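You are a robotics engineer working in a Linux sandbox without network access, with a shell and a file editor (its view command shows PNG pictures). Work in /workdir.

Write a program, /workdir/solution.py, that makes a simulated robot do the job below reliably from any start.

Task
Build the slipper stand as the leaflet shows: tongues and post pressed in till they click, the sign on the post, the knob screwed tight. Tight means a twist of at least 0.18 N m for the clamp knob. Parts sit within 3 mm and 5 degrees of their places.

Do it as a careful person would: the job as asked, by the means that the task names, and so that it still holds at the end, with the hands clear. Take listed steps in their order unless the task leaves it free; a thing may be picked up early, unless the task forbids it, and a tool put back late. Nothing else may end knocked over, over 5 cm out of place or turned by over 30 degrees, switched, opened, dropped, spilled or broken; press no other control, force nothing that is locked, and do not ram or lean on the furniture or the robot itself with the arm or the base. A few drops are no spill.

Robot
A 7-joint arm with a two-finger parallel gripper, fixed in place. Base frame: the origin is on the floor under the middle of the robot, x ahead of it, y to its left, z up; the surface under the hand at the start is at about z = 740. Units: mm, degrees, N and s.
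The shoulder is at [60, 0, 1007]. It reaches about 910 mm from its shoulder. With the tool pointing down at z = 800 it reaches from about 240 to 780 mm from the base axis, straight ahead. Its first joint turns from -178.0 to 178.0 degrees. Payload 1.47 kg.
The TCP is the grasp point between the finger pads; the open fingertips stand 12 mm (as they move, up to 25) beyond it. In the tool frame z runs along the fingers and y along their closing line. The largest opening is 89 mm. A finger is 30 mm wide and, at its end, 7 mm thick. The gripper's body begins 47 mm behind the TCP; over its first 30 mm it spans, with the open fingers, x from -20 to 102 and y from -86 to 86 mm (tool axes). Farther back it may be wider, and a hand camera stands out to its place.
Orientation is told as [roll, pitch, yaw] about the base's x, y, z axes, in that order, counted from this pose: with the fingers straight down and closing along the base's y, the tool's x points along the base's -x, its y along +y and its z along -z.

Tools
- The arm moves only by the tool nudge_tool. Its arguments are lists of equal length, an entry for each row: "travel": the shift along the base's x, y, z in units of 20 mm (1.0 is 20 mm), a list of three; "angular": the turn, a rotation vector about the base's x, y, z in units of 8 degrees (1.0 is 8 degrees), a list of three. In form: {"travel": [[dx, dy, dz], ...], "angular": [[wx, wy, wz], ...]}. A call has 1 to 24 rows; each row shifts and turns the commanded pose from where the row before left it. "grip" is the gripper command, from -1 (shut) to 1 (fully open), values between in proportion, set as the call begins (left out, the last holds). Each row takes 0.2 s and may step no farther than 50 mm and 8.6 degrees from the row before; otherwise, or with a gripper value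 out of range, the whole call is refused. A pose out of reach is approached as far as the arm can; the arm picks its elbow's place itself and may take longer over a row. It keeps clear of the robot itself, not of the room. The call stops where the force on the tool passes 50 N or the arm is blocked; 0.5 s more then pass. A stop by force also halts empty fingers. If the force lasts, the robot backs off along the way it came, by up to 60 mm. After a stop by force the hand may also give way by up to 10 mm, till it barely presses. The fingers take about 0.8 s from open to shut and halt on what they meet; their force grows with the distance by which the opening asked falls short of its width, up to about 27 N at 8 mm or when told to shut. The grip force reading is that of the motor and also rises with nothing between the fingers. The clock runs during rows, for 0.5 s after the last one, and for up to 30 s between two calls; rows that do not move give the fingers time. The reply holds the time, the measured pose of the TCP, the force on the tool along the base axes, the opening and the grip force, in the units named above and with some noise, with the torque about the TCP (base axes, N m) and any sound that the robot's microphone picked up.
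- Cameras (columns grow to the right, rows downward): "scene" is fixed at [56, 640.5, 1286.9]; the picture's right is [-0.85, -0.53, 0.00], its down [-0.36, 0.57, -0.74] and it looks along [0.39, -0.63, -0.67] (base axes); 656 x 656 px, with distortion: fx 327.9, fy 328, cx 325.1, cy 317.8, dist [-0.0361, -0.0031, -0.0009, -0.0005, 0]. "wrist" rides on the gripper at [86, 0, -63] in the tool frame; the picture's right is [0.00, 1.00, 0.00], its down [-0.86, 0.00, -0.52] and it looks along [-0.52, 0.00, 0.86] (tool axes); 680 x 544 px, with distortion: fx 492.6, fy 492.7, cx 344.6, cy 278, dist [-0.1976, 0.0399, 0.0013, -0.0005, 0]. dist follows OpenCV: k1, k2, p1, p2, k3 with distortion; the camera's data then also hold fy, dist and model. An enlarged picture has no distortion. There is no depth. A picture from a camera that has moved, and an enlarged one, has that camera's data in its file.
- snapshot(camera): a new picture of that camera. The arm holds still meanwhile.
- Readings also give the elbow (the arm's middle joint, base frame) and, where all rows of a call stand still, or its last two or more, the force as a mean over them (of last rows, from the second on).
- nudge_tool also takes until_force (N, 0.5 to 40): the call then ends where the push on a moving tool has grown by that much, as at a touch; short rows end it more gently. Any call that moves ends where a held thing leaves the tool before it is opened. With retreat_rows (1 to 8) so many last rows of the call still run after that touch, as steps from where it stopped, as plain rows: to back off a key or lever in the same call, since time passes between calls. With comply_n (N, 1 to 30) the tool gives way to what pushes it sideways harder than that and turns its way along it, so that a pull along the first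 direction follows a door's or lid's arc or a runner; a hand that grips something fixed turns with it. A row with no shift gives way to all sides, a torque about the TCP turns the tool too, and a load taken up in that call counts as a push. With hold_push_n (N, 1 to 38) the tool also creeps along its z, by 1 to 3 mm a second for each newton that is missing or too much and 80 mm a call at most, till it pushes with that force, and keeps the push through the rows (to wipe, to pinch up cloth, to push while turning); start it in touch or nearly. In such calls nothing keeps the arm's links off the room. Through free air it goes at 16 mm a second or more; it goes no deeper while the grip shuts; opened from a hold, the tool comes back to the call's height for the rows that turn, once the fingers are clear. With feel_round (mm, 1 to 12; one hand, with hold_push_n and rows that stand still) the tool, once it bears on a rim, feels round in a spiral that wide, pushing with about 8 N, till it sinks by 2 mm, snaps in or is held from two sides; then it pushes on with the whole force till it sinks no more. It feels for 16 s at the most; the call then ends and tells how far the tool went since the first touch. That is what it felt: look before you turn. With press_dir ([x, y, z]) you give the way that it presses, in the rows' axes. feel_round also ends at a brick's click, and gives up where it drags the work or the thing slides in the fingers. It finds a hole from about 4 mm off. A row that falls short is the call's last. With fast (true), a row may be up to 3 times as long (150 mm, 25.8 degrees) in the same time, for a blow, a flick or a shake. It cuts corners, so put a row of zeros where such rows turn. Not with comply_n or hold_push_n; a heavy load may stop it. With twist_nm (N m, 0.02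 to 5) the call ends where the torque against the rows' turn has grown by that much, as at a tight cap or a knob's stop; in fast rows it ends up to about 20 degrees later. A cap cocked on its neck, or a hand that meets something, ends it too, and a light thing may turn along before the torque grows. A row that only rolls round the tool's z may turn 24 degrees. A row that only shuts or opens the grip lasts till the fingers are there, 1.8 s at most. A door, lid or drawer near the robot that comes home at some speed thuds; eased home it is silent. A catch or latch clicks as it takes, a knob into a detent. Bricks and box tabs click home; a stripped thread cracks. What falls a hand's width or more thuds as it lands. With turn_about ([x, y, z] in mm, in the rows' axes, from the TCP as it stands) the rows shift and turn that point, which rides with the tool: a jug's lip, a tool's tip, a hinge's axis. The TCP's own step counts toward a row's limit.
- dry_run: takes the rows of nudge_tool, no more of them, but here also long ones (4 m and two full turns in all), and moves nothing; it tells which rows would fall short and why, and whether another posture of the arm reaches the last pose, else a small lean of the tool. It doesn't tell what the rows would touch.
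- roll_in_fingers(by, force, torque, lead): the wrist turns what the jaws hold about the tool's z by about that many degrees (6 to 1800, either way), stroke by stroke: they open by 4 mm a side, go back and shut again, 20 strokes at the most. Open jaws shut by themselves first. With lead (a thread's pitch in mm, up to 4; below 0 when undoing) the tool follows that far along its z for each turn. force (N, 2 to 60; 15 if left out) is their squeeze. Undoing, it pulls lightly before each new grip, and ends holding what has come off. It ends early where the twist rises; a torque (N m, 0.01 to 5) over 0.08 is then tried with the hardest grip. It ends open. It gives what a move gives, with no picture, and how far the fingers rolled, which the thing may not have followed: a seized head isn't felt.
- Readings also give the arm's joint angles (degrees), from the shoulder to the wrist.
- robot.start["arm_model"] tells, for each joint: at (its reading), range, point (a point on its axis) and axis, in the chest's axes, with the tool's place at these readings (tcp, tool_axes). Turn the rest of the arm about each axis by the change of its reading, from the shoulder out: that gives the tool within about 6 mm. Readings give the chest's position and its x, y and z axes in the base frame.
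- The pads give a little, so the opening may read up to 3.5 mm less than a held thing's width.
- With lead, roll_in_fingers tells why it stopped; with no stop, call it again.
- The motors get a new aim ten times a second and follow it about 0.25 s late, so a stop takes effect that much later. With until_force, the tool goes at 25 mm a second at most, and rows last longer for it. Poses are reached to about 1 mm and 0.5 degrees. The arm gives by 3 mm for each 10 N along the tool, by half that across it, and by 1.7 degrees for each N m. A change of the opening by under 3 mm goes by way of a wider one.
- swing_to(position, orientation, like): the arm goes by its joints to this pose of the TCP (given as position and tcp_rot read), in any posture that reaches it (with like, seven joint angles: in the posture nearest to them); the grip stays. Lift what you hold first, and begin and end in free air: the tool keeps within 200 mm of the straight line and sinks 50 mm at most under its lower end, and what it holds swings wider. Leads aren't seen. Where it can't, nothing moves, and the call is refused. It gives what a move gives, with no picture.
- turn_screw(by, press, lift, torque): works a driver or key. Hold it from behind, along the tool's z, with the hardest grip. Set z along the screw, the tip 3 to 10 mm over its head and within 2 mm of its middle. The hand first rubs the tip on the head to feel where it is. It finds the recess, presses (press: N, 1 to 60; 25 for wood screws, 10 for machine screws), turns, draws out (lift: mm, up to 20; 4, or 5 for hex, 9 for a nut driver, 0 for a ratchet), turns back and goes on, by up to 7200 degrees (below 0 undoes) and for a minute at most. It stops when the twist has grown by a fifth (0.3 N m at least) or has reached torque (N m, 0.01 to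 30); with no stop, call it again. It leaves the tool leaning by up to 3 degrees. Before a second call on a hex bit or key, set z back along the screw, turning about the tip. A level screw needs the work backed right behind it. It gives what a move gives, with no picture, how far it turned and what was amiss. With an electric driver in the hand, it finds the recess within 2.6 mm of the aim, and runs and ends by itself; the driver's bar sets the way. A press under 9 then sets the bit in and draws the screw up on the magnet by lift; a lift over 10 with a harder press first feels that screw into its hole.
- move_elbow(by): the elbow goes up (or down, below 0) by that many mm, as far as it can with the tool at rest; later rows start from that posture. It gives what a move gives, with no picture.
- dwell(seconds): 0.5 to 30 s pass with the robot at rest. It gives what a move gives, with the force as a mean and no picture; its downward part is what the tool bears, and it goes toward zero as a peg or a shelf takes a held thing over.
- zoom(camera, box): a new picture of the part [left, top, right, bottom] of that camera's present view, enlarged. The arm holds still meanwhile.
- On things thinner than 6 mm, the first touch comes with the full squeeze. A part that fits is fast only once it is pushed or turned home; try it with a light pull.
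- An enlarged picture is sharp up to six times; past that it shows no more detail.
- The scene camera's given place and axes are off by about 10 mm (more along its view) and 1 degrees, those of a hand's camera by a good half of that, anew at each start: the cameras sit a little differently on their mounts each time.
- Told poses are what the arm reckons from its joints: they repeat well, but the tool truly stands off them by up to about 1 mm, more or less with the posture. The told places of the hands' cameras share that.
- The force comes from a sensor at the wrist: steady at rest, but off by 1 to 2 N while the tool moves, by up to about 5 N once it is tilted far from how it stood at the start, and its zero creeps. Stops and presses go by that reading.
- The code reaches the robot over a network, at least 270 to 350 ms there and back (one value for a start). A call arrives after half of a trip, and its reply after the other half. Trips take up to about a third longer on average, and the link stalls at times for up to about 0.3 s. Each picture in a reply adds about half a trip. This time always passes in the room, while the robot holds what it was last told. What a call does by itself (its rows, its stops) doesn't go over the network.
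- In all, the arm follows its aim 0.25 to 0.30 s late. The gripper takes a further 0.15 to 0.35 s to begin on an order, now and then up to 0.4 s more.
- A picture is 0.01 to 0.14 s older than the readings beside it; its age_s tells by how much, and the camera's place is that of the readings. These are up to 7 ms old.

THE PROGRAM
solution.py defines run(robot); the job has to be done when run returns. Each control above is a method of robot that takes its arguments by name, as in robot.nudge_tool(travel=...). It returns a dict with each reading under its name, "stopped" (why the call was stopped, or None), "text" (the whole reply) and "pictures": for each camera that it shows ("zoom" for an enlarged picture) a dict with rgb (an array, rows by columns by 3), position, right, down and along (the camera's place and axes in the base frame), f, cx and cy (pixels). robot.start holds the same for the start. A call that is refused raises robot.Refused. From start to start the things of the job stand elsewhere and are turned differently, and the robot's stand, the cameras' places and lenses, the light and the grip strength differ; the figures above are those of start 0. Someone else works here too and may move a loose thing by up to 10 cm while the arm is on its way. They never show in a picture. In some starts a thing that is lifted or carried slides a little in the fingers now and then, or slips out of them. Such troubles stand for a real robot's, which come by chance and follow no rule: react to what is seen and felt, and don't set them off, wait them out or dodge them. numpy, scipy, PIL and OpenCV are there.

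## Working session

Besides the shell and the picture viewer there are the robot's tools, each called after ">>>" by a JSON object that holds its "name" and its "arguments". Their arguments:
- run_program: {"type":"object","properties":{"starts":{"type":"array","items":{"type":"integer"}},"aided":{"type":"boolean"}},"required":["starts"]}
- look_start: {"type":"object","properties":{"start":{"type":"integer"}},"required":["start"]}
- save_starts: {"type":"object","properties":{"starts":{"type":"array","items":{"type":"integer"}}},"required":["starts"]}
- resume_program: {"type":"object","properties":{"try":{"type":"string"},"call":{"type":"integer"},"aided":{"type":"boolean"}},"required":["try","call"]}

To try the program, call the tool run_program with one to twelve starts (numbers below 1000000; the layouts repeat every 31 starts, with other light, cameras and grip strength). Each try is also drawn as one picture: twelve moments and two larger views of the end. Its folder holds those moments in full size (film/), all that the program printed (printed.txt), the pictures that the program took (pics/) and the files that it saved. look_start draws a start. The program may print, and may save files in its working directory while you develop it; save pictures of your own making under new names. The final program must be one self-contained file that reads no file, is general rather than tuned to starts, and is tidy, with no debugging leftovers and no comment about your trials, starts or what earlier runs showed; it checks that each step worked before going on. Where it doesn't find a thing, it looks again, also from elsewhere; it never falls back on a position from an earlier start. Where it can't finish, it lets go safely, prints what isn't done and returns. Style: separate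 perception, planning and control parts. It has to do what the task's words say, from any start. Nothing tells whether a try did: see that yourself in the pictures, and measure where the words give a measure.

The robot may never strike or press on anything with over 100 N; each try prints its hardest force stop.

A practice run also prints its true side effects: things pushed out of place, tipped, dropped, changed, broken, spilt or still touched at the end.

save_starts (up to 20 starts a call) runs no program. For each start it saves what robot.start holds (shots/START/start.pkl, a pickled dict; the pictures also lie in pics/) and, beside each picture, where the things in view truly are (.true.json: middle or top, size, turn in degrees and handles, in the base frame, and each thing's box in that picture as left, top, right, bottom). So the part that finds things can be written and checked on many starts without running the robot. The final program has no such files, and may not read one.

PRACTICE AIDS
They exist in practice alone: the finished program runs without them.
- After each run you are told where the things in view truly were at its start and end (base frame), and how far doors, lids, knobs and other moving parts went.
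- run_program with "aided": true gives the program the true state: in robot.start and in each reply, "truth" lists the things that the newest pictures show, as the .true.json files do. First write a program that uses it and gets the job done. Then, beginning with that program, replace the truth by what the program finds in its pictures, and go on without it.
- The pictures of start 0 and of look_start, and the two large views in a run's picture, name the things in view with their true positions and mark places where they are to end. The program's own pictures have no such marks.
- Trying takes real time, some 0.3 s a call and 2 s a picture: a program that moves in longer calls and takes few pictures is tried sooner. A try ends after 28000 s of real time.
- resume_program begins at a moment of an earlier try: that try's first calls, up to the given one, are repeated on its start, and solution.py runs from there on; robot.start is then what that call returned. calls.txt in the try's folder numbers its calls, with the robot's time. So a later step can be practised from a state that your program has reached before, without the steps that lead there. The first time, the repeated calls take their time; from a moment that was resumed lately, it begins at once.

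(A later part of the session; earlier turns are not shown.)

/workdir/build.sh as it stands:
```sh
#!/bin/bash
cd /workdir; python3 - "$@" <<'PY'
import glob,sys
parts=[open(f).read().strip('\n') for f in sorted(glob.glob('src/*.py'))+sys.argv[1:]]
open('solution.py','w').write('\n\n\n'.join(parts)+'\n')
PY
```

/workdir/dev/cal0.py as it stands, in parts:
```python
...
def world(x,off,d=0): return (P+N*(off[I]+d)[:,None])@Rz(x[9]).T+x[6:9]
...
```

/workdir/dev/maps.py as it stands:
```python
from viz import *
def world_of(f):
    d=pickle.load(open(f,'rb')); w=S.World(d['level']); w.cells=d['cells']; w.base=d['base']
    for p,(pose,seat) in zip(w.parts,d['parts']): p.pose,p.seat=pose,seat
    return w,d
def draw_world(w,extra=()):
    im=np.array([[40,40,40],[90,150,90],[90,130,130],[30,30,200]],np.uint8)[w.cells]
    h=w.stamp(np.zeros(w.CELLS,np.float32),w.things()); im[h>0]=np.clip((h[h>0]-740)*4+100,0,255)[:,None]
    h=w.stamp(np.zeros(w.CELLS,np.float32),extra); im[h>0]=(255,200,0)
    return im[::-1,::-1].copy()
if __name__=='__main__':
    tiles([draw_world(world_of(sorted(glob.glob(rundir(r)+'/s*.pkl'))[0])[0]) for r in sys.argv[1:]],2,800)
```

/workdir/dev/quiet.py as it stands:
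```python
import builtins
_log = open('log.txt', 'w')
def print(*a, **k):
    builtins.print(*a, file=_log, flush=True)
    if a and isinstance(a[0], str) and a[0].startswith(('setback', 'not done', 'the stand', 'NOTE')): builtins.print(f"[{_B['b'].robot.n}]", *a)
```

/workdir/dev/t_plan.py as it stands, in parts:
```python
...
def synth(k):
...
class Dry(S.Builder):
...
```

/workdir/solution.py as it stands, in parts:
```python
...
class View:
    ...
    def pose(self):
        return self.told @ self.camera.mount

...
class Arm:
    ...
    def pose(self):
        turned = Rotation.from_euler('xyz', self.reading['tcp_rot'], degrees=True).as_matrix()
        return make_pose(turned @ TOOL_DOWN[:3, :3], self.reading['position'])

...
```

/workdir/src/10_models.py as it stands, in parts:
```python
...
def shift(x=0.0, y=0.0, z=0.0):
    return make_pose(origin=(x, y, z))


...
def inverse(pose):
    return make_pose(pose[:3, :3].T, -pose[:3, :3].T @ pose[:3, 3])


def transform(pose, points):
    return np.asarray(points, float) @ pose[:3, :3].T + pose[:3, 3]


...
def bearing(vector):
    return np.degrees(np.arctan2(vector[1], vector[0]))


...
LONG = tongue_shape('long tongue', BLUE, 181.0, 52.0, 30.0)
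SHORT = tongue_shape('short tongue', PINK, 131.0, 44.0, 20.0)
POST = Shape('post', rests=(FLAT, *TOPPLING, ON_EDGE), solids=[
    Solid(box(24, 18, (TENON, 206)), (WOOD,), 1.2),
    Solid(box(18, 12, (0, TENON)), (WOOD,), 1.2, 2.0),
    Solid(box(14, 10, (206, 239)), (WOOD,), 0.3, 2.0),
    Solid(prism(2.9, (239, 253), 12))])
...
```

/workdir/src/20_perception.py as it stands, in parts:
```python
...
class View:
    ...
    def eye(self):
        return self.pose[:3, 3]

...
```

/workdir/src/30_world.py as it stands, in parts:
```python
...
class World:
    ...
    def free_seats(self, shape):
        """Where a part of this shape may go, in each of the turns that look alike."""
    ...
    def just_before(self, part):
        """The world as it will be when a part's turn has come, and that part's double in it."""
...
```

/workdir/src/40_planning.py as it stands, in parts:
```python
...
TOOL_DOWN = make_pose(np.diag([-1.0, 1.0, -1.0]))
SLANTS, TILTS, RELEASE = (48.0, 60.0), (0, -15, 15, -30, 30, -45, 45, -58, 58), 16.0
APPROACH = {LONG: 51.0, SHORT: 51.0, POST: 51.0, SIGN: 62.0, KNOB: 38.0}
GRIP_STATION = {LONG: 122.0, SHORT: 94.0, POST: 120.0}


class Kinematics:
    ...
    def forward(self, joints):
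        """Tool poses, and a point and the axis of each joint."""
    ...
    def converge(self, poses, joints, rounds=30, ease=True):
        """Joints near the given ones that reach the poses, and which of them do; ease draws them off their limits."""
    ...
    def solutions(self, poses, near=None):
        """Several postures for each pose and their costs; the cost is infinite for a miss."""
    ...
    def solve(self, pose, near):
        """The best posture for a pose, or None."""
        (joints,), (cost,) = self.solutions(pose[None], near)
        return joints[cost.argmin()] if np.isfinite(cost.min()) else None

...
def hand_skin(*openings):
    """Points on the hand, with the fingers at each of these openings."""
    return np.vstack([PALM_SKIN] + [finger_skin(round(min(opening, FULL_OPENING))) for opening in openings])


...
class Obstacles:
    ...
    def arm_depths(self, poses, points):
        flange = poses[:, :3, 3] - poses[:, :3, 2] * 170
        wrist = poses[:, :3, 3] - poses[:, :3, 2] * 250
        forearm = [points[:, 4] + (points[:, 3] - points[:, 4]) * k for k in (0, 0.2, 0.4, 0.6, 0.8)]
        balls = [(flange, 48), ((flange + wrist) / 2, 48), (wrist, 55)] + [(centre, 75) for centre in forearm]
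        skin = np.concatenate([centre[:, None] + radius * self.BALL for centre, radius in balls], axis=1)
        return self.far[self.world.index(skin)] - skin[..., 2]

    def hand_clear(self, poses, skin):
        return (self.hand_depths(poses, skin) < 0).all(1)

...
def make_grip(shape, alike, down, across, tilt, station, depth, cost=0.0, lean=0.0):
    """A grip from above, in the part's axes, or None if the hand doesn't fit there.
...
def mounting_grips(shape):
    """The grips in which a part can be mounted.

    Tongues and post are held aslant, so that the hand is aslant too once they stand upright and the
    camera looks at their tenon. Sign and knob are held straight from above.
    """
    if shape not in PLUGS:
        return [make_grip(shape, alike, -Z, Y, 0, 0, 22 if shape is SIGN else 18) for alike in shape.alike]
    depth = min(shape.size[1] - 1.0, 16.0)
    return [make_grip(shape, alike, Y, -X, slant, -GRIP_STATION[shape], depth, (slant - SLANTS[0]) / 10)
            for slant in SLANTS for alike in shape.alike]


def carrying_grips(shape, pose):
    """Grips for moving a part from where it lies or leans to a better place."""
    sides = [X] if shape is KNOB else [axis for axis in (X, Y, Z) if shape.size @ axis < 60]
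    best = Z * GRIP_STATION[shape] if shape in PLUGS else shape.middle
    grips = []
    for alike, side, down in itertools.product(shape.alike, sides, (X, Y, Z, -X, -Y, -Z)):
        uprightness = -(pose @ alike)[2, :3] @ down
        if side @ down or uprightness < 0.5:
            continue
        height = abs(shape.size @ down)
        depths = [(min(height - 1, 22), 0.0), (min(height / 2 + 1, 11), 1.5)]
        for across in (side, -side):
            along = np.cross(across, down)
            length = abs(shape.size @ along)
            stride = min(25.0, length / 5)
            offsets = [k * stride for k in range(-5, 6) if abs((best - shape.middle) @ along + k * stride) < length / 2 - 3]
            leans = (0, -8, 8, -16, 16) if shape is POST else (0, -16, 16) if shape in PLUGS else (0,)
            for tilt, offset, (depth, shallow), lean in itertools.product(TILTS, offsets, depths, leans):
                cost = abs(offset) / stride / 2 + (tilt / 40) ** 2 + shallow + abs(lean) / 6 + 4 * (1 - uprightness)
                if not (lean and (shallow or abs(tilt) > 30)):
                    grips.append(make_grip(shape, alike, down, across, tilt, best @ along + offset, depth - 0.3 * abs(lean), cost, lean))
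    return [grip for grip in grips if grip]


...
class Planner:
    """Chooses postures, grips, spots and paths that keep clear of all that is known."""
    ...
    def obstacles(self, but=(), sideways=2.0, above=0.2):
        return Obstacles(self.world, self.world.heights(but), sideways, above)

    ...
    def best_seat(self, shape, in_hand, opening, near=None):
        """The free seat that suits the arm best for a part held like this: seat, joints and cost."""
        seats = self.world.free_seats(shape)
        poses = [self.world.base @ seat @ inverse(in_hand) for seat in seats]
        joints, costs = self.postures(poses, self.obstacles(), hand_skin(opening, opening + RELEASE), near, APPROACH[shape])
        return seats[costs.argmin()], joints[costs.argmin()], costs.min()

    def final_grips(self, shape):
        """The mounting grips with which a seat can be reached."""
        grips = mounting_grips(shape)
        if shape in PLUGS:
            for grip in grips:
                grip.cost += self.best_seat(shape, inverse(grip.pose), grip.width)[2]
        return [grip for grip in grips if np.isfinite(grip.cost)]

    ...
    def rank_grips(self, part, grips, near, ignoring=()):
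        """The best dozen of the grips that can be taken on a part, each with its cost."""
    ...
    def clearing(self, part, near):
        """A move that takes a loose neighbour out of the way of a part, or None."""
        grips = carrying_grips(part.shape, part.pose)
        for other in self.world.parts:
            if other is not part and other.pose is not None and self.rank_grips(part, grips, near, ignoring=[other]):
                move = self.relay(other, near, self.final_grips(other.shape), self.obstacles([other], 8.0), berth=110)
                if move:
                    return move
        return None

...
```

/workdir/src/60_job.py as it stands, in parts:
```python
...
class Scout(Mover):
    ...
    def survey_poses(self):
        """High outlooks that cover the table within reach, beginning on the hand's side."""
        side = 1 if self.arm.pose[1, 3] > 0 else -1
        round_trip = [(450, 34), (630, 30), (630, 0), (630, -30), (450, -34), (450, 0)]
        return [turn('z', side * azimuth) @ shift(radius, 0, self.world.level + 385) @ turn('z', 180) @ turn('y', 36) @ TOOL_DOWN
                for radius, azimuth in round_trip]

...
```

```bash
cd /workdir; python3 - <<'EOF'
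import solution as S, numpy as np
np.set_printoptions(suppress=True,precision=1,linewidth=200)
for sh in (S.LONG,S.SHORT,S.POST,S.SIGN,S.KNOB):
    print(sh.name,[None if g is None else (round(g.width,1),g.pose[:3,3]) for g in S.mounting_grips(sh)][:4])
EOF
grep -n "def mounting_grips" -B32 -A22 dev/src_before_recovery/40_planning.py
```

```text
long tongue [(np.float64(52.0), array([  0. , -21.1, 128.6])), (np.float64(52.0), array([  0. , -21.1, 128.6])), (np.float64(52.0), array([  0. , -19.2, 133.9])), (np.float64(52.0), array([  0. , -19.2, 133.9]))]
short tongue [(np.float64(44.0), array([  0. , -21.9, 101.5])), (np.float64(44.0), array([  0. , -21.9, 101.5])), (np.float64(44.0), array([  0. , -19.8, 106.9])), (np.float64(44.0), array([  0. , -19.8, 106.9]))]
post [(np.float64(24.0), array([  0. , -20.9, 128.6])), (np.float64(24.0), array([  0. , -20.9, 128.6])), None, None]
sign [(np.float64(24.0), array([ 0.,  0., 39.])), (np.float64(24.0), array([ 0.,  0., 39.]))]
knob [(np.float64(29.8), array([ 0. ,  0. , 34.8])), (np.float64(29.8), array([ 0. ,  0. , 34.8])), (np.float64(29.8), array([ 0. ,  0. , 34.8])), (np.float64(29.8), array([ 0. ,  0. , 34.8]))]
134-
135-class Grip:
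136-    """Where the tool sits on a part, and how wide the part is there."""
137-
138-    def __init__(self, pose, width, cost=0.0, lean=np.eye(4)):
139-        self.pose, self.width, self.cost, self.lean = pose, width, cost, lean
140-        self.opening, self.joints = width + 20, None
141-
142-    def on(self, part_pose):
143-        return part_pose @ self.lean @ self.pose
144-
145-
146-def make_grip(shape, down, across, tilt, station, depth, cost=0.0, lean=0.0):
147-    """A grip from above, in the part's axes.
148-
149-    The fingers close along across and are tilted about it; their lowest edge is at station along the
150-    part and at depth under its top. With a lean, the hand rolls about the part's length.
151-    """
152-    along = np.cross(across, down)
153-    z = down * np.cos(np.radians(tilt)) + along * np.sin(np.radians(tilt))
154-    x = np.cross(across, z)
155-    width = 30.0 if shape is KNOB else np.ptp(shape.corners @ across)
156-    lowest = fingertip(width) * z - 15 * x * np.sign(tilt)
157-    top = (shape.corners @ down).min()
158-    contact = across * (shape.middle @ across) + along * station + down * (top + depth)
159-    roll = twist(np.r_[0, 0, 0, along * np.radians(lean)], shape.middle)
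160-    return Grip(make_pose(np.column_stack([x, across, z]), contact - lowest), width, cost, roll)
161-
162-
163-X, Y, Z = np.eye(3)
164-
165-
166:def mounting_grips(shape):
167-    """The grips in which a part can be mounted.
168-
169-    Tongues and post are held aslant, so that the hand is aslant too once they stand upright and the
170-    camera looks at their tenon. Sign and knob are held straight from above.
171-    """
172-    if shape is SIGN:
173-        return [make_grip(SIGN, -Z, across, 0, 0, 22) for across in (Y, -Y)]
174-    if shape is KNOB:
175-        return [make_grip(KNOB, -Z, turn('z', angle)[:3, 0], 0, 0, 18) for angle in range(0, 360, 30)]
176-    return [make_grip(shape, Y, -X, slant, -GRIP_STATION[shape], min(shape.size[1] - 1.0, 16.0), (slant - SLANTS[0]) / 10)
177-            for slant in SLANTS]
178-
179-
180-def nearest_axis(direction):
181-    best = np.abs(direction).argmax()
182-    return np.eye(3)[best] * np.sign(direction[best])
183-
184-
185-def carrying_grips(shape, pose):
186-    """Grips for moving a part from where it lies to a better place."""
187-    down = nearest_axis(-pose[2, :3])
188-    if shape is KNOB:
```

```bash
cd /workdir; python3 - <<'EOF'
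def sub(f,a,b):
    s=open(f).read(); assert s.count(a)==1,(f,a,s.count(a)); open(f,'w').write(s.replace(a,b))
sub('src/40_planning.py','''    return [make_grip(shape, alike, Y, -X, slant, -GRIP_STATION[shape], depth, (slant - SLANTS[0]) / 10)
            for slant in SLANTS for alike in shape.alike]
''','''    grips = [make_grip(shape, alike, Y, -X, slant, -GRIP_STATION[shape], depth, (slant - SLANTS[0]) / 10)
             for slant in SLANTS for alike in shape.alike]
    return [grip for grip in grips if grip]
''')
EOF
./build.sh; cd dev; time OMP_NUM_THREADS=1 python3 t_plan.py 2>&1 | tail -40
```

```text
Still running in the background as job /tmp/bash_jobs.1000/34091679d45f (pid 4402).
```

```bash
cat /tmp/bash_jobs.1000/34091679d45f/std*
```

```text
real	11m30.337s
user	21m57.802s
sys	0m28.374s
0 p>269(c1.5,o26) l>133 L0.4 l>168 L0.4 P0.9 s>99 S2.1 s>117 S2.2 S0.0 K0.0 47s
1 l>109 L0.3 l>245 L1.1 p>301(c0.0,o9) P1.1 s>120 S1.0 s>78 S*1.1 S0.0 K0.0 45s
2 l>80 L0.3 l>198 L0.9 p>261 P0.8 s>35 S0.8 s>121(c0.0,o16) S*0.6 S0.0 K0.0 44s
3 l>118 L0.3 l>229(c1.1,o26) L0.7 p>419(c0.5,o9) P0.9 s>92 S1.0 s>153 S*1.1 S0.0 K0.0 62s
4 l>239 L1.1 l>443 L1.2 s>103 s>0 s>0 s>0 s>0 s>0 s>0 s>0 FAIL the post does not come to lie well 59s
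5 l>78 L0.0 l>109(c0.0,o16) L0.0 P0.0 s>133 S0.0 s>64 S0.0 S0.0 K0.0 42s
6 l>105 L0.0 l>128 L0.0 P0.0 s>53 S0.0 s>50 S0.0 S0.0 K0.0 47s
7 l>33 L0.8 l>199 L0.8 p>272(c0.0,o16) P2.7 s>50 S*0.8 s>167 S*0.9 S0.0 k>334 K0.0 61s
8 l>98 L0.0 l>143 L0.0 P0.8 s>22 S0.0 s>97 S5.0 S0.0 K0.0 43s
9 l>134 L0.0 l>199 L0.0 p>172 P2.7 s>32 S1.2 s>46 S*5.2 S0.1 K0.0 46s
10 l>62 L1.2 l>76 L1.8 p>374 P3.4 s>133 S*0.5 s>114 S*1.4 S0.0 k>194 K0.0 60s
11 l>70 L0.0 l>190 L0.0 p>361 P0.0 s>67 S0.0 s>93(c0.0,o16) S0.0 S0.0 K0.0 55s
12 l>183 L0.0 l>267 L0.0 P2.6 s>35 S1.7 s>254 S*4.7 S0.0 K0.0 40s
13 l>224 L0.9 l>96 L2.8 p>306 P2.4 s>123 S2.2 s>96(c0.6,o16) S*3.1 S0.0 K0.0 44s
14 l>100 L0.0 l>92 L0.0 p>424 P0.0 S0.0 s>23 S0.0 S0.0 K0.0 32s
15 l>84 L0.0 l>72 L0.0 P0.0 s>48 S0.0 s>134 S0.0 S0.0 K0.0 30s
16 l>79 L0.0 l>234 L0.0 P0.0 s>2 S0.0 s>42 S0.4 S0.0 K0.0 39s
17 l>87 L0.0 l>253 L0.0 P0.0 s>68 S0.0 s>78 S0.0 S0.0 K0.0 38s
18 l>77 L0.0 l>73 L0.0 p>372 P0.0 s>69 S0.0 s>141 S0.0 S0.0 K0.0 41s
19 l>92 L0.0 l>293 L0.0 p>48 P0.0 s>34 S0.0 s>165 S0.0 S0.0 K0.0 40s
20 l>45 L0.0 l>299 L0.0 P0.0 s>94 S0.0 s>114 S0.2 S0.0 K0.0 31s
21 l>84 L0.0 l>106 L0.0 P0.0 s>67 S0.0 s>66 S0.0 S0.0 K0.0 28s
22 l>157 L0.0 l>47 L0.2 P0.9 s>121 S0.5 s>83 S*2.5 S0.0 k>158 K0.0 43s
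23 l>86 L0.7 l>49 L2.2 p>420 P1.9 s>18 S1.9 s>115 S*3.9 S0.0 K0.0 45s
24 l>169 L0.0 l>135 L0.0 p>282(c1.3,o26) P0.1 s>80 S0.0 s>118 S1.0 S0.0 k>316(c1.1,o26) K0.0 58s
25 l>186 L0.1 l>254 L0.4 p>294(c1.6,o9) P0.3 s>96 S0.4 s>187 S1.4 S0.0 K0.0 51s
26 l>80 L0.8 l>175(c0.0,o9) L0.9 p>367 P2.6 s>51 S*0.9 s>54 S*0.8 S0.0 K0.0 44s
27 l>77 L0.0 l>323 L0.0 p>73 P0.0 s>39 S0.0 s>110 S0.0 S0.0 K0.0 33s
28 l>61 L0.0 l>162 L0.0 p>290 P0.0 s>15 S0.0 s>30 S0.8 S0.0 k>293 K0.0 45s
29 l>104 L0.0 l>202 L0.0 P0.7 s>77 S0.0 s>109 S8.5 S0.0 K0.0 33s
30 l>106 L0.0 l>195 L0.0 P0.0 s>73 S0.0 s>29 S0.0 S0.0 K0.0 29s
```

```bash
cd /workdir/dev; cat > t_dbg.py <<'EOF'
from t_plan import *
k=int(sys.argv[1])
w,start,_,_=synth(k); b=Dry(w,start); b.arm.pose=b.survey_poses()[-1]; b.arm.joints=b.planner.kinematics.solve(b.arm.pose,None)
print(w.base[:3,3],S.bearing(w.base[:3,0]))
post=w.parts[2]; w2,d=w.just_before(post); P=S.Planner(b.planner.kinematics,w2)
print([g.cost for g in P.final_grips(S.POST)])
for st in (120,140,160,175):
  for sl in (40,44,48,52,56,60,66):
    g=S.make_grip(S.POST,np.eye(4),S.Y,-S.X,sl,-st,16)
    if g is None: print(st,sl,None); continue
    q=np.abs(S.transform(g.pose,S.PALM_SKIN)-S.POST.middle)-S.POST.size/2
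    print(st,sl,round(q.max(1).min(),1),P.best_seat(S.POST,S.inverse(g.pose),g.width)[2])
EOF
python3 t_dbg.py 4
```

```text
[613.  20. 766.] -88.0
[]
120 40 34.0 6.249155323922448
120 44 26.8 5.388176670121327
120 48 19.5 inf
120 52 12.0 3.476941623585189
120 56 4.3 5.648550804599777
120 60 None
120 66 None
140 40 34.0 7.457852972846512
140 44 26.8 5.156965894986575
140 48 19.5 2.1346940352252144
140 52 12.0 1.991090737890577
140 56 4.3 5.169968694389182
140 60 None
140 66 None
160 40 34.0 7.201671011213406
160 44 26.8 6.262227876490513
160 48 19.5 0.5644774437799872
160 52 15.9 6.327345744301382
160 56 12.6 7.242275711818763
160 60 13.7 7.48966140275228
160 66 6.9 0.12033503356535312
175 40 34.0 7.399548411912148
175 44 26.8 3.3769304554835733
175 48 26.9 5.69391192609728
175 52 22.8 7.00486186436612
175 56 18.5 7.693324954490583
175 60 13.9 7.819214879332094
175 66 6.9 9.04819754773102
```

```bash
cd /workdir/dev; cat >> t_dbg.py <<'EOF'
print()
K=P.kinematics; ob=P.obstacles()
for st,sl in ((120,48),(160,48),(160,44),(160,66)):
  g=S.make_grip(S.POST,np.eye(4),S.Y,-S.X,sl,-st,16)
  for seat in w2.free_seats(S.POST):
    T=w2.base@seat@g.pose; j,c=K.solutions(T[None]); print(st,sl,T[:3,3],T[:3,2],T[:3,0],ob.hand_clear(T[None],S.hand_skin(24,40)))
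    for q,cc in zip(j[0],c[0]):
      if np.isfinite(cc): print('   ',np.degrees(q).round(),round(cc,1),ob.arm_depths(T[None],K.forward(q)[1]).max().round(),K.converge(S.shift(z=51)@T[None],[q],12)[1],K.converge(S.shift(z=51)@T[None],[q],30)[1])
EOF
sed -i 's/^for st in (120,140,160,175):/for st in ():/' t_dbg.py; python3 t_dbg.py 4
```

```text
[613.  20. 766.] -88.0
[]

120 48 [592.13  19.27 878.56] [ 0.67  0.02 -0.74] [-0.74 -0.03 -0.67] [ True]
    [ -29.   12.   23.  125. -128.   -3.  -61.] 3.3 -207.0 [False] [False]
    [  30.   11.  -35.  144.  -31.  -18. -151.] 4.0 -192.0 [False] [False]
    [  30.   11.  -36.  144.  -31.  -18. -151.] 4.0 -192.0 [False] [False]
    [ -29.   12.   23.  125. -128.   -3.  -61.] 3.3 -207.0 [False] [False]
    [ 34.  12. -23. 125. 129.  -3.  61.] 3.3 -207.0 [False] [False]
    [ -30.   12.   24.  126. -128.   -3.  -62.] 3.3 -207.0 [False] [False]
    [-26.  11.  35. 144.  31. -18. 151.] 3.9 -192.0 [False] [False]
    [ 34.  12. -24. 125. 128.  -3.  61.] 3.3 -207.0 [False] [False]
    [-26.  11.  35. 144.  31. -18. 151.] 3.9 -193.0 [False] [False]
    [ 34.  12. -24. 125. 128.  -3.  61.] 3.3 -207.0 [False] [False]
    [  30.   11.  -36.  144.  -31.  -18. -151.] 4.0 -192.0 [False] [False]
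    [ -29.   12.   23.  125. -128.   -3.  -61.] 3.3 -207.0 [False] [False]
    [-26.  11.  35. 144.  31. -18. 151.] 3.9 -193.0 [False] [False]
120 48 [633.87  20.73 878.56] [-0.67 -0.02 -0.74] [ 0.74  0.03 -0.67] [False]
160 48 [592.13  19.27 918.56] [ 0.67  0.02 -0.74] [-0.74 -0.03 -0.67] [ True]
    [  -9.    4.   -0.  138.  -68.   -8. -120.] 0.6 -247.0 [ True] [ True]
    [   4.    3.  -12.  140.  -59.   -9. -129.] 0.8 -245.0 [ True] [ True]
    [ -13.    4.    4.  137.  -70.   -8. -118.] 0.6 -247.0 [ True] [ True]
    [  27.    9.  -36.  123. -122.  -14.  -62.] 4.1 -247.0 [ True] [ True]
    [-22.   9.  35. 123. 122. -14.  62.] 4.0 -247.0 [ True] [ True]
    [  27.    9.  -36.  123. -122.  -14.  -62.] 4.1 -247.0 [ True] [ True]
    [  1.   3.  11. 140.  57.  -9. 130.] 0.9 -238.0 [ True] [ True]
    [ 13.   4.   0. 138.  67.  -8. 121.] 0.6 -244.0 [ True] [ True]
    [ 17.   4.  -4. 137.  69.  -8. 119.] 0.6 -246.0 [ True] [ True]
    [ 16.   4.  -3. 138.  69.  -8. 120.] 0.6 -245.0 [ True] [ True]
    [   5.    3.  -13.  140.  -58.   -9. -129.] 0.9 -245.0 [ True] [ True]
    [ -12.    4.    3.  137.  -70.   -8. -119.] 0.6 -247.0 [ True] [ True]
    [  0.   3.  12. 140.  57.  -9. 131.] 0.9 -237.0 [ True] [ True]
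160 48 [633.87  20.73 918.56] [-0.67 -0.02 -0.74] [ 0.74  0.03 -0.67] [False]
160 44 [591.6   19.25 916.59] [ 0.72  0.03 -0.69] [-0.69 -0.02 -0.72] [ True]
    [ -36.    7.   31.  125. -137.   -4.  -51.] 4.4 -237.0 [False] [ True]
    [  44.    5.  -47.  147.  -20.  -18. -162.] 6.4 -211.0 [ True] [ True]
    [  44.    5.  -47.  147.  -20.  -18. -162.] 6.4 -211.0 [ True] [ True]
    [ -36.    7.   31.  125. -137.   -4.  -50.] 4.4 -237.0 [False] [ True]
    [ 41.   8. -32. 125. 138.  -4.  50.] 4.5 -237.0 [False] [ True]
    [ -37.    7.   31.  125. -137.   -4.  -51.] 4.4 -237.0 [False] [ True]
    [-39.   5.  46. 147.  20. -18. 162.] 6.3 -211.0 [ True] [ True]
    [ 41.   8. -32. 125. 137.  -4.  51.] 4.5 -237.0 [False] [ True]
    [-39.   5.  46. 147.  20. -18. 162.] 6.3 -211.0 [ True] [ True]
    [ 41.   8. -32. 125. 137.  -4.  51.] 4.5 -237.0 [False] [ True]
    [  44.    5.  -47.  147.  -20.  -18. -162.] 6.4 -211.0 [ True] [ True]
    [ -36.    7.   31.  125. -137.   -4.  -51.] 4.4 -237.0 [False] [ True]
    [-39.   5.  46. 147.  20. -18. 162.] 6.3 -211.0 [ True] [ True]
160 44 [634.4   20.75 916.59] [-0.72 -0.03 -0.69] [ 0.69  0.02 -0.72] [False]
160 66 [596.13  19.41 926.75] [ 0.41  0.01 -0.91] [-0.91 -0.03 -0.41] [ True]
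    [  36.   30.  -51.   95. -143.  -46.  -29.] 8.7 -258.0 [ True] [ True]
160 66 [629.87  20.59 926.75] [-0.41 -0.01 -0.91] [ 0.91  0.03 -0.41] [ True]
    [  3.  47.  -1.  53.   1. 104.  -0.] 0.1 -141.0 [ True] [ True]
    [  3.  47.  -2.  53.   1. 104.  -0.] 0.1 -141.0 [ True] [ True]
    [  8.  48. -12.  53.   7. 104.  -4.] 0.3 -141.0 [ True] [ True]
    [  2.  47.   0.  53.  -0. 104.   0.] 0.1 -141.0 [ True] [ True]
    [  2.  47.  -0.  53.   0. 104.  -0.] 0.1 -141.0 [ True] [ True]
    [  2.  47.  -0.  53.   0. 104.   0.] 0.1 -141.0 [ True] [ True]
    [  1.  47.   2.  53.  -1. 104.   1.] 0.1 -141.0 [ True] [ True]
    [  1.  47.   1.  53.  -1. 104.   0.] 0.1 -141.0 [ True] [ True]
    [ -5.  48.  13.  53.  -8. 104.   4.] 0.3 -141.0 [ True] [ True]
    [  2.  47.  -0.  53.   0. 104.  -0.] 0.1 -141.0 [ True] [ True]
    [  4.  47.  -5.  53.   3. 104.  -1.] 0.1 -141.0 [ True] [ True]
    [  2.  47.   0.  53.  -0. 104.   0.] 0.1 -141.0 [ True] [ True]
    [ -0.  47.   5.  53.  -3. 104.   1.] 0.1 -141.0 [ True] [ True]
```

```bash
cd /workdir; python3 - <<'EOF'
def sub(f,a,b):
    s=open(f).read(); assert s.count(a)==1,(f,a,s.count(a)); open(f,'w').write(s.replace(a,b))
p='src/40_planning.py'
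sub(p,'''SLANTS, TILTS, RELEASE = (48.0, 60.0), (0, -15, 15, -30, 30, -45, 45, -58, 58), 16.0
''','''TILTS, RELEASE = (0, -15, 15, -30, 30, -45, 45, -58, 58), 16.0
''')
sub(p,'''GRIP_STATION = {LONG: 122.0, SHORT: 94.0, POST: 120.0}
''','''# For each slant of the hand, how far from its tenon a part is held.
STATIONS = {LONG: {48: 122, 60: 122}, SHORT: {48: 94, 54: 94, 60: 94}, POST: {48: 120, 54: 140, 60: 158}}
''')
sub(p,'''    grips = [make_grip(shape, alike, Y, -X, slant, -GRIP_STATION[shape], depth, (slant - SLANTS[0]) / 10)
             for slant in SLANTS for alike in shape.alike]
    return [grip for grip in grips if grip]
''','''    return [make_grip(shape, alike, Y, -X, slant, -station, depth, (slant - 48) / 10)
            for slant, station in STATIONS[shape].items() for alike in shape.alike]
''')
sub(p,"best = Z * GRIP_STATION[shape] if","best = Z * STATIONS[shape][48] if")
sub(p,'''        grips = carrying_grips(part.shape, part.pose)
        for other in self.world.parts:
            if other is not part and other.pose is not None and self.rank_grips(part, grips, near, ignoring=[other]):
''','''        grips = carrying_grips(part.shape, part.pose)
        neighbours = [other for other in self.world.parts if other is not part and other.pose is not None]
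        for other in () if self.rank_grips(part, grips, near) else neighbours:
            if self.rank_grips(part, grips, near, ignoring=[other]):
''')
EOF
./build.sh; cd dev; time OMP_NUM_THREADS=1 python3 t_plan.py 4 8 9 12 29 23 2>&1 | tail -40
```

```text
4 l>239 L1.1 l>443 L1.2 p>380 P*4.1 s>103 S*1.0 s>163 S*1.1 S0.0 K0.0 39s
8 l>98 L0.0 l>143 L0.0 P0.8 s>22 S0.0 s>97 S5.0 S0.0 K0.0 31s
9 l>134 L0.0 l>199 L0.0 p>172 P2.7 s>32 S1.2 s>46 S*5.2 S0.1 K0.0 38s
12 l>183 L0.0 l>267 L0.0 P2.6 s>35 S1.7 s>254 S*4.7 S0.0 K0.0 33s
29 l>104 L0.0 l>202 L0.0 P0.7 s>77 S0.0 s>109 S8.5 S0.0 K0.0 33s
23 l>86 L0.7 l>49 L2.2 p>420 P*0.7 s>62 S*0.6 s>115 S*4.4 S0.0 K0.0 38s
real	1m49.989s
user	3m24.433s
sys	0m6.061s
```

```bash
cd /workdir; ./build.sh dev/hooks.py dev/quiet.py; python3 -c "import ast;ast.parse(open('solution.py').read())"
```

```text
(no output)
```

>>> {"name": "run_program", "arguments": {"starts": [128,132,133,153], "aided": true}}

```text
start 128: the program ran to its end; ended at 893 s after 328 calls; force stops 0; side effects: none; picture: runs/020_start128/film.png
truly, at the start (base frame, mm): slipper stand base middle [613.0, 20.0, 753.0], turned -88.0 degrees; slipper sign middle [503.0, -241.0, 758.0], turned -83.0 degrees; short tongue middle [604.0, -258.0, 746.0], turned -93.0 degrees; short tongue middle [716.0, 211.0, 746.0], turned -85.0 degrees; long tongue middle [744.0, 330.0, 746.0], turned -77.0 degrees; long tongue middle [660.0, -145.0, 746.0], turned -89.0 degrees; stand post middle [740.0, 27.0, 749.0], turned -178.0 degrees; clamp knob middle [449.0, 94.0, 754.0], turned -151.0 degrees; small nine tile middle [500.0, 405.0, 749.0], turned -78.0 degrees; small zero tile middle [500.0, 480.0, 749.0], turned -155.0 degrees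; small two tile middle [575.0, 405.0, 749.0], turned -65.0 degrees; small seven tile middle [500.0, 550.0, 749.0], turned -70.0 degrees; small six tile middle [575.0, 480.0, 749.0], turned -105.0 degrees; small one tile middle [575.0, 550.0, 749.0], turned -98.0 degrees; per sack tile middle [650.0, 470.0, 748.0], turned -110.0 degrees
truly, at the end (base frame, mm): slipper stand base middle [612.0, 19.0, 753.0], turned -88.0 degrees; slipper sign middle [612.0, 20.0, 974.0], turned -89.0 degrees; short tongue middle [568.0, 84.0, 815.0], turned -90.0 degrees; short tongue middle [572.0, -48.0, 815.0], turned -90.0 degrees; long tongue middle [656.0, -45.0, 840.0], turned -89.0 degrees; long tongue middle [652.0, 87.0, 840.0], turned -89.0 degrees; stand post middle [612.0, 19.0, 876.0], turned -89.0 degrees; clamp knob middle [612.0, 19.0, 1006.0], turned -179.0 degrees
[79] setback while mounting the long tongue: the long tongue slipped out of the fingers
[175] setback while mounting the short tongue: the short tongue slipped out of the fingers
[327] the stand is built

start 132: the program ran to its end; ended at 918 s after 350 calls; force stops 0; side effects: none; picture: runs/020_start132/film.png
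truly, at the start (base frame, mm): slipper stand base middle [416.0, 8.0, 753.0], turned -24.0 degrees; slipper sign middle [660.0, 75.0, 758.0], turned -73.0 degrees; short tongue middle [679.0, -196.0, 746.0], turned -77.0 degrees; short tongue middle [603.0, 249.0, 746.0], turned -106.0 degrees; long tongue middle [636.0, 357.0, 746.0], turned -103.0 degrees; long tongue middle [664.0, -104.0, 746.0], turned -83.0 degrees; stand post middle [749.0, 94.0, 749.0], turned 176.0 degrees; clamp knob middle [403.0, 356.0, 754.0], turned -19.0 degrees
truly, at the end (base frame, mm): slipper stand base middle [415.0, 8.0, 753.0], turned -24.0 degrees; slipper sign middle [415.0, 8.0, 974.0], turned -24.0 degrees; short tongue middle [338.0, -3.0, 815.0], turned -24.0 degrees; short tongue middle [459.0, -57.0, 815.0], turned -23.0 degrees; long tongue middle [372.0, 73.0, 840.0], turned 155.0 degrees; long tongue middle [493.0, 19.0, 840.0], turned -24.0 degrees; stand post middle [415.0, 8.0, 876.0], turned -24.0 degrees; clamp knob middle [415.0, 8.0, 1006.0], turned 179.0 degrees
[76] setback while mounting the long tongue: the long tongue slipped out of the fingers
[112] setback while mounting the long tongue: the long tongue slipped out of the fingers
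[246] setback while mounting the short tongue: the short tongue slipped out of the fingers
[350] the stand is built

start 133: the program ran to its end; ended at 1043 s after 380 calls; force stops 0; side effects: none; picture: runs/020_start133/film.png
truly, at the start (base frame, mm): slipper stand base middle [436.0, -59.0, 753.0], turned -62.0 degrees; slipper sign middle [623.0, -114.0, 758.0], turned -114.0 degrees; short tongue middle [549.0, -371.0, 746.0], turned -97.0 degrees; short tongue middle [669.0, 60.0, 746.0], turned -86.0 degrees; long tongue middle [700.0, 162.0, 746.0], turned -73.0 degrees; long tongue middle [618.0, -278.0, 746.0], turned -76.0 degrees; stand post middle [755.0, -111.0, 749.0], turned -180.0 degrees; clamp knob middle [379.0, 157.0, 754.0], turned 14.0 degrees; small nine tile middle [500.0, 255.0, 749.0], turned -78.0 degrees; small two tile middle [575.0, 255.0, 749.0], turned -65.0 degrees; small zero tile middle [500.0, 330.0, 749.0], turned -155.0 degrees; small six tile middle [575.0, 330.0, 749.0], turned -105.0 degrees
truly, at the end (base frame, mm): slipper stand base middle [433.0, -58.0, 753.0], turned -64.0 degrees; slipper sign middle [433.0, -59.0, 974.0], turned -63.0 degrees; short tongue middle [425.0, -136.0, 815.0], turned -64.0 degrees; short tongue middle [366.0, -18.0, 815.0], turned -64.0 degrees; long tongue middle [442.0, 19.0, 840.0], turned 115.0 degrees; long tongue middle [500.0, -99.0, 840.0], turned 115.0 degrees; stand post middle [433.0, -58.0, 876.0], turned -64.0 degrees; clamp knob middle [433.0, -58.0, 1006.0], turned -41.0 degrees
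[29] setback while mounting the long tongue: the long tongue is no longer where it was
[138] setback while mounting the post: the post slipped out of the fingers
[215] setback while mounting the short tongue: the short tongue slipped out of the fingers
[271] setback while mounting the short tongue: the short tongue slipped out of the fingers
[379] the stand is built

start 153: the program ran to its end; ended at 698 s after 245 calls; force stops 0; side effects: none; picture: runs/020_start153/film.png
truly, at the start (base frame, mm): slipper stand base middle [428.0, 68.0, 753.0], turned -19.0 degrees; slipper sign middle [704.0, -310.0, 758.0], turned 147.0 degrees; short tongue middle [650.0, -212.0, 746.0], turned -75.0 degrees; short tongue middle [701.0, 262.0, 746.0], turned -91.0 degrees; long tongue middle [688.0, 354.0, 746.0], turned -102.0 degrees; long tongue middle [670.0, -107.0, 746.0], turned -87.0 degrees; stand post middle [673.0, 97.0, 749.0], turned -163.0 degrees; clamp knob middle [384.0, 236.0, 754.0], turned 60.0 degrees
truly, at the end (base frame, mm): slipper stand base middle [428.0, 67.0, 753.0], turned -20.0 degrees; slipper sign middle [428.0, 67.0, 974.0], turned 159.0 degrees; short tongue middle [476.0, 5.0, 815.0], turned -21.0 degrees; short tongue middle [352.0, 50.0, 815.0], turned -21.0 degrees; long tongue middle [380.0, 129.0, 840.0], turned 161.0 degrees; long tongue middle [504.0, 84.0, 840.0], turned 161.0 degrees; stand post middle [428.0, 67.0, 876.0], turned -20.0 degrees; clamp knob middle [428.0, 67.0, 1006.0], turned 3.0 degrees
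[244] the stand is built
```

View /workdir/runs/020_start133/film.png

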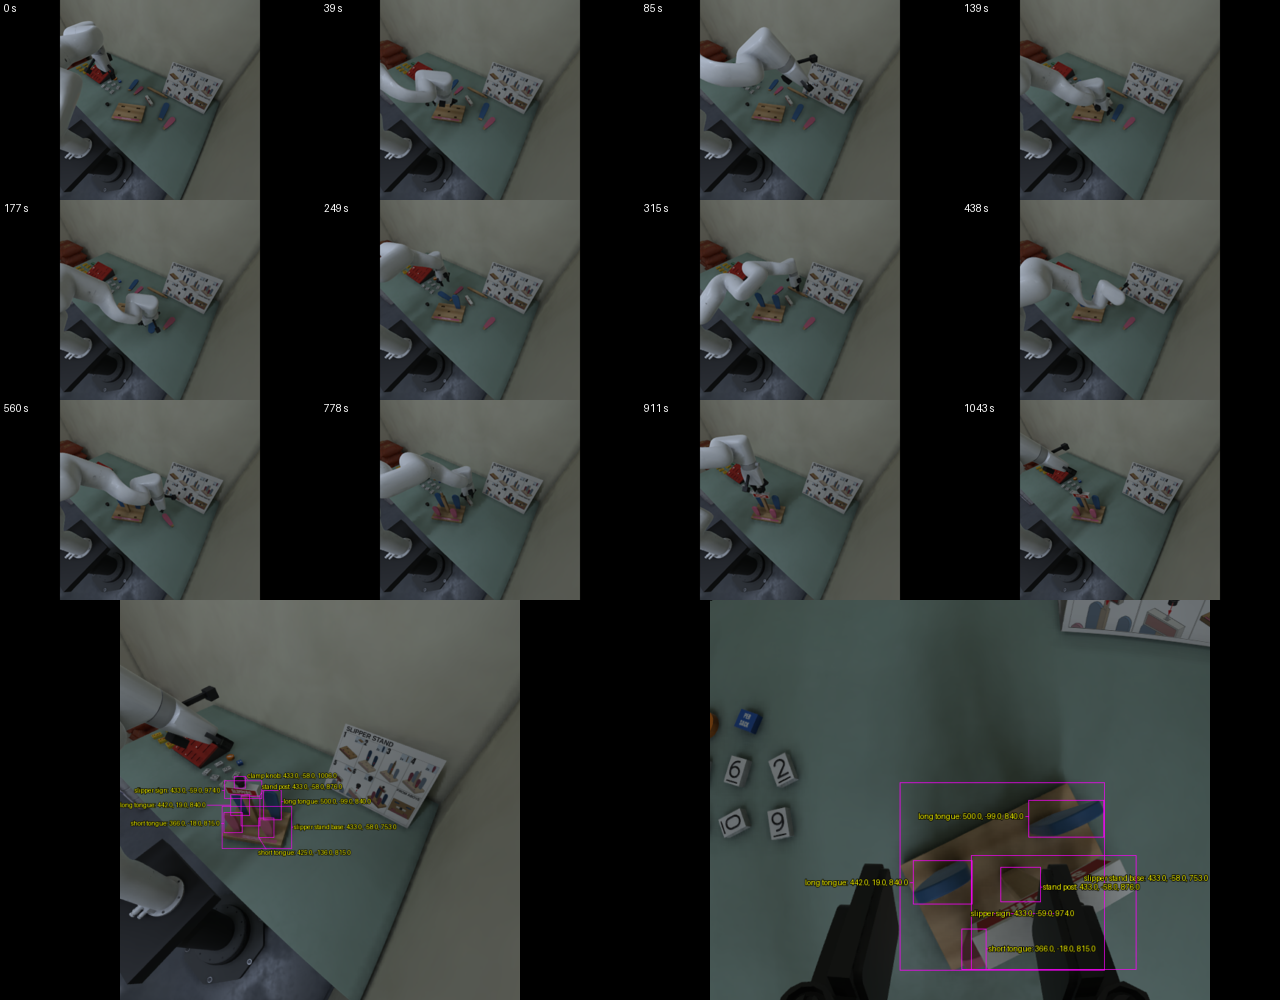

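```bash
cd /workdir; for k in 128 132 133 153; do echo $k; grep -E "roll_|inspect|survey" runs/020_start$k/log.txt | sed -E 's/array//g; s/ +/ /g' | cut -c1-330; done
```

```text
128
 fit survey base d [ 0.19 -0.29 0.03 0. -0. -0.31] seen 0.64 agree 0.90
 survey 5.5s ['long tongue']
 inspect 7.9s ('long tongue', ([ 654., -145., 747.]), True, ([ 563.56, -139.8 , 746.15, -67.6 , 71.84, -71.84]), ([ 653.9, -145.3, 746.1]))
 fit survey base d [-0.33 0.12 0.02 0. -0. 0.03] seen 0.51 agree 0.87
 survey 5.0s ['short tongue']
 inspect 9.9s ('short tongue', ([ 601., -255., 748.]), True, ([ 536.06, -252.49, 746.16, 70.64, 67.12, 67.12]), ([ 601.5, -255.8, 746.2]))
 #321 roll_0 {'by': 720, 'force': 15, 'torque': 0.25, 'lead': 1.0} t: 758.5 [612.2, 19.4, 1031.9] [0.0, 0.1, 30.7] mf: [0.35, -0.38, -0.17] w: 44.9 g: 0.0 q: [12.7, 15.1, -12.6, 87.7, 3.3, 77.6, 149.2] fingers rolled: 720.0 strokes: 5 
 #322 roll_0 {'by': 720, 'force': 15, 'torque': 0.25, 'lead': 1.0} t: 812.7 [611.5, 19.2, 1030.5] [-0.3, 0.3, 30.3] mf: [0.57, -0.16, 0.01] w: 44.9 g: 0.0 q: [13.8, 15.1, -13.8, 87.9, 3.2, 77.5, 149.6] fingers rolled: 720.0 strokes: 5 
 #323 roll_0 {'by': 720, 'force': 15, 'torque': 0.25, 'lead': 1.0} t: 874.0 [612.2, 19.0, 1028.5] [-0.1, 0.2, 128.9] mf: [0.38, 0.02, 0.02] w: 45.1 g: 0.0 q: [5.8, 14.6, -4.5, 88.6, 1.1, 76.7, 52.3] fingers rolled: 672.0 strokes: 6 stopped: the twist at the wrist rose to the torque asked for STOPPED
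 #324 roll_0 {'by': 720, 'force': 15, 'torque': 0.25, 'lead': 1.0} t: 886.7 [612.2, 19.0, 1028.7] [-0.1, 0.2, 127.9] mf: [0.47, -0.05, 0.04] w: 45.1 g: 0.1 q: [5.9, 14.6, -4.6, 88.5, 1.1, 76.7, 53.3] fingers rolled: 1.0 strokes: 2 stopped: the twist at the wrist rose to the torque asked for STOPPED
132
 fit survey base d [ 0.3 -0.7 0. -0. 0. 0.04] seen 0.31 agree 0.92
 survey 4.3s ['long tongue']
 inspect 8.0s ('long tongue', ([636., 353., 752.]), True, ([548.55, 374.37, 745.87, -62.68, 78.69, -78.69]), ([636.8, 354.1, 745.9]))
 fit survey base d [ 0.26 -0.65 0.01 -0. 0. 0.05] seen 0.31 agree 0.92
 survey 6.1s ['long tongue']
 inspect 9.8s ('long tongue', ([636., 350., 749.]), True, ([548.99, 370.42, 745.88, -62.47, 78.96, -78.96]), ([637.1, 349.6, 745.9]))
 fit survey base d [ 0.24 -1.19 0.02 -0. -0. 0.08] seen 0.18 agree 0.88
 survey 4.6s ['short tongue']
 inspect 8.8s ('short tongue', ([ 680., -199., 746.]), True, ([ 615.61, -212.76, 745.87, -74.68, 60.11, -60.11]), ([ 679.6, -198.8, 745.9]))
 #344 roll_0 {'by': 720, 'force': 15, 'torque': 0.25, 'lead': 1.0} t: 784.2 [415.2, 7.6, 1032.7] [-0.3, 0.8, 64.7] mf: [-0.34, -0.76, 0.03] w: 45.2 g: 0.2 q: [-17.7, -25.1, 16.0, 129.4, 6.1, 74.9, 110.6] fingers rolled: 720.0 strokes: 5 
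 #345 roll_0 {'by': 720, 'force': 15, 'torque': 0.25, 'lead': 1.0} t: 843.4 [415.4, 8.6, 1031.1] [-0.2, 0.5, 65.3] mf: [0.35, -0.75, 0.02] w: 45.2 g: 0.1 q: [-61.5, -40.2, 47.6, 128.0, 28.2, 82.5, 89.1] fingers rolled: 720.0 strokes: 6 
 #346 roll_0 {'by': 720, 'force': 15, 'torque': 0.25, 'lead': 1.0} t: 898.0 [415.3, 8.2, 1029.8] [-0.4, 0.8, 65.1] mf: [0.01, -0.52, 0.0] w: 45.2 g: 0.1 q: [-61.7, -40.5, 47.8, 128.2, 28.2, 82.3, 89.3] fingers rolled: 720.0 strokes: 6 
 #347 roll_0 {'by': 720, 'force': 15, 'torque': 0.25, 'lead': 1.0} t: 911.2 [415.4, 7.9, 1029.9] [-0.2, 0.6, 47.7] mf: [-0.22, -0.65, 0.12] w: 45.2 g: 0.0 q: [-65.0, -42.3, 49.4, 127.7, 30.3, 83.9, 104.6] fingers rolled: 11.0 strokes: 2 stopped: the twist at the wrist rose to the torque asked for STOPPED
133
 fit survey base d [-0.02 -0.3 0.02 0. -0. -0.02] seen 0.32 agree 0.91
 survey 4.3s ['long tongue']
 inspect 9.6s ('long tongue', ([ 576., -241., 748.]), True, ([ 487.88, -259.37, 746.46, -74.34, 60.73, -60.73]), ([ 576.6, -241.3, 746.5]))
 fit survey base d [-0.06 -0.9 0.01 -0. -0. 0.13] seen 0.29 agree 0.73
 survey 5.6s ['post']
 inspect 9.8s ('post', ([ 763., -109., 754.]), True, ([ 763.42, 17.52, 749.44, -0.07, 127.24, -127.25]), ([ 763.6, -109. , 749.4]))
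 fit survey base d [ 0.86 -0.64 0.02 -0. -0. 0.11] seen 0.26 agree 0.81
 survey 4.7s ['short tongue']
 inspect 9.5s ('short tongue', ([ 567., -350., 747.]), True, ([ 542.99, -409.68, 746.46, -88.8 , 17.23, -17.23]), ([ 567.5, -348.9, 746.5]))
 fit survey base d [ 0.86 -1.2 0. -0. -0. 0.11] seen 0.22 agree 0.80
 survey 4.3s ['short tongue']
 inspect 7.2s ('short tongue', ([648., 51., 749.]), True, ([586.9 , 27.87, 746.46, 57.92, 84.59, 84.59]), ([648. , 51.6, 746.5]))
 #373 roll_0 {'by': 720, 'force': 15, 'torque': 0.25, 'lead': 1.0} t: 911.1 [432.4, -58.6, 1031.7] [0.4, -0.4, 27.8] mf: [-0.09, -0.1, -0.37] w: 45.2 g: 0.1 q: [-59.8, -27.8, 41.3, 125.4, 19.1, 77.0, 125.8] fingers rolled: 720.0 strokes: 5 
 #374 roll_0 {'by': 720, 'force': 15, 'torque': 0.25, 'lead': 1.0} t: 964.0 [432.9, -57.8, 1029.2] [0.0, -0.4, 27.6] mf: [-0.34, 0.12, -0.42] w: 45.2 g: 0.0 q: [-58.2, -27.5, 40.5, 126.0, 18.4, 76.0, 126.8] fingers rolled: 720.0 strokes: 5 
 #375 roll_0 {'by': 720, 'force': 15, 'torque': 0.25, 'lead': 1.0} t: 1024.3 [432.0, -57.7, 1026.9] [-1.3, -0.4, 96.8] mf: [-0.01, -0.03, -0.33] w: 45.2 g: 0.1 q: [-52.6, -26.5, 36.0, 127.3, 16.8, 74.2, 59.2] fingers rolled: 633.0 strokes: 6 stopped: the twist at the wrist rose to the torque asked for STOPPED
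 #376 roll_0 {'by': 720, 'force': 15, 'torque': 0.25, 'lead': 1.0} t: 1037.1 [432.0, -57.6, 1027.0] [-1.3, -0.5, 96.1] mf: [0.02, -0.01, -0.08] w: 45.2 g: 0.0 q: [-52.0, -26.3, 35.5, 127.4, 16.5, 74.2, 60.2] fingers rolled: 0.0 strokes: 2 stopped: the twist at the wrist rose to the torque asked for STOPPED
153
 #239 roll_0 {'by': 720, 'force': 15, 'torque': 0.25, 'lead': 1.0} t: 564.3 [428.7, 68.0, 1029.5] [0.9, -0.3, 68.8] mf: [0.36, 0.04, 0.04] w: 44.6 g: 0.1 q: [-9.5, -20.6, 16.7, 126.1, 6.8, 74.4, 115.5] fingers rolled: 720.0 strokes: 5 
 #240 roll_0 {'by': 720, 'force': 15, 'torque': 0.25, 'lead': 1.0} t: 618.3 [429.1, 67.9, 1028.6] [1.8, -0.3, 68.3] mf: [-0.02, -0.02, -0.1] w: 45.4 g: 0.0 q: [-50.3, -31.0, 48.2, 124.3, 23.7, 80.2, 100.2] fingers rolled: 720.0 strokes: 6 
 #241 roll_0 {'by': 720, 'force': 15, 'torque': 0.25, 'lead': 1.0} t: 681.6 [428.6, 67.0, 1027.9] [0.1, -1.5, 139.7] mf: [0.35, -0.27, -0.13] w: 45.4 g: 0.1 q: [-43.5, -28.3, 43.5, 125.2, 20.4, 78.2, 31.8] fingers rolled: 642.0 strokes: 7 stopped: the twist at the wrist rose to the torque asked for STOPPED
 #242 roll_0 {'by': 720, 'force': 15, 'torque': 0.25, 'lead': 1.0} t: 694.1 [428.5, 66.9, 1028.1] [0.1, -1.6, 138.4] mf: [0.53, -0.06, 0.07] w: 45.4 g: 0.1 q: [-42.9, -28.1, 43.0, 125.3, 20.1, 78.1, 33.4] fingers rolled: 1.0 strokes: 2 stopped: the twist at the wrist rose to the torque asked for STOPPED
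```

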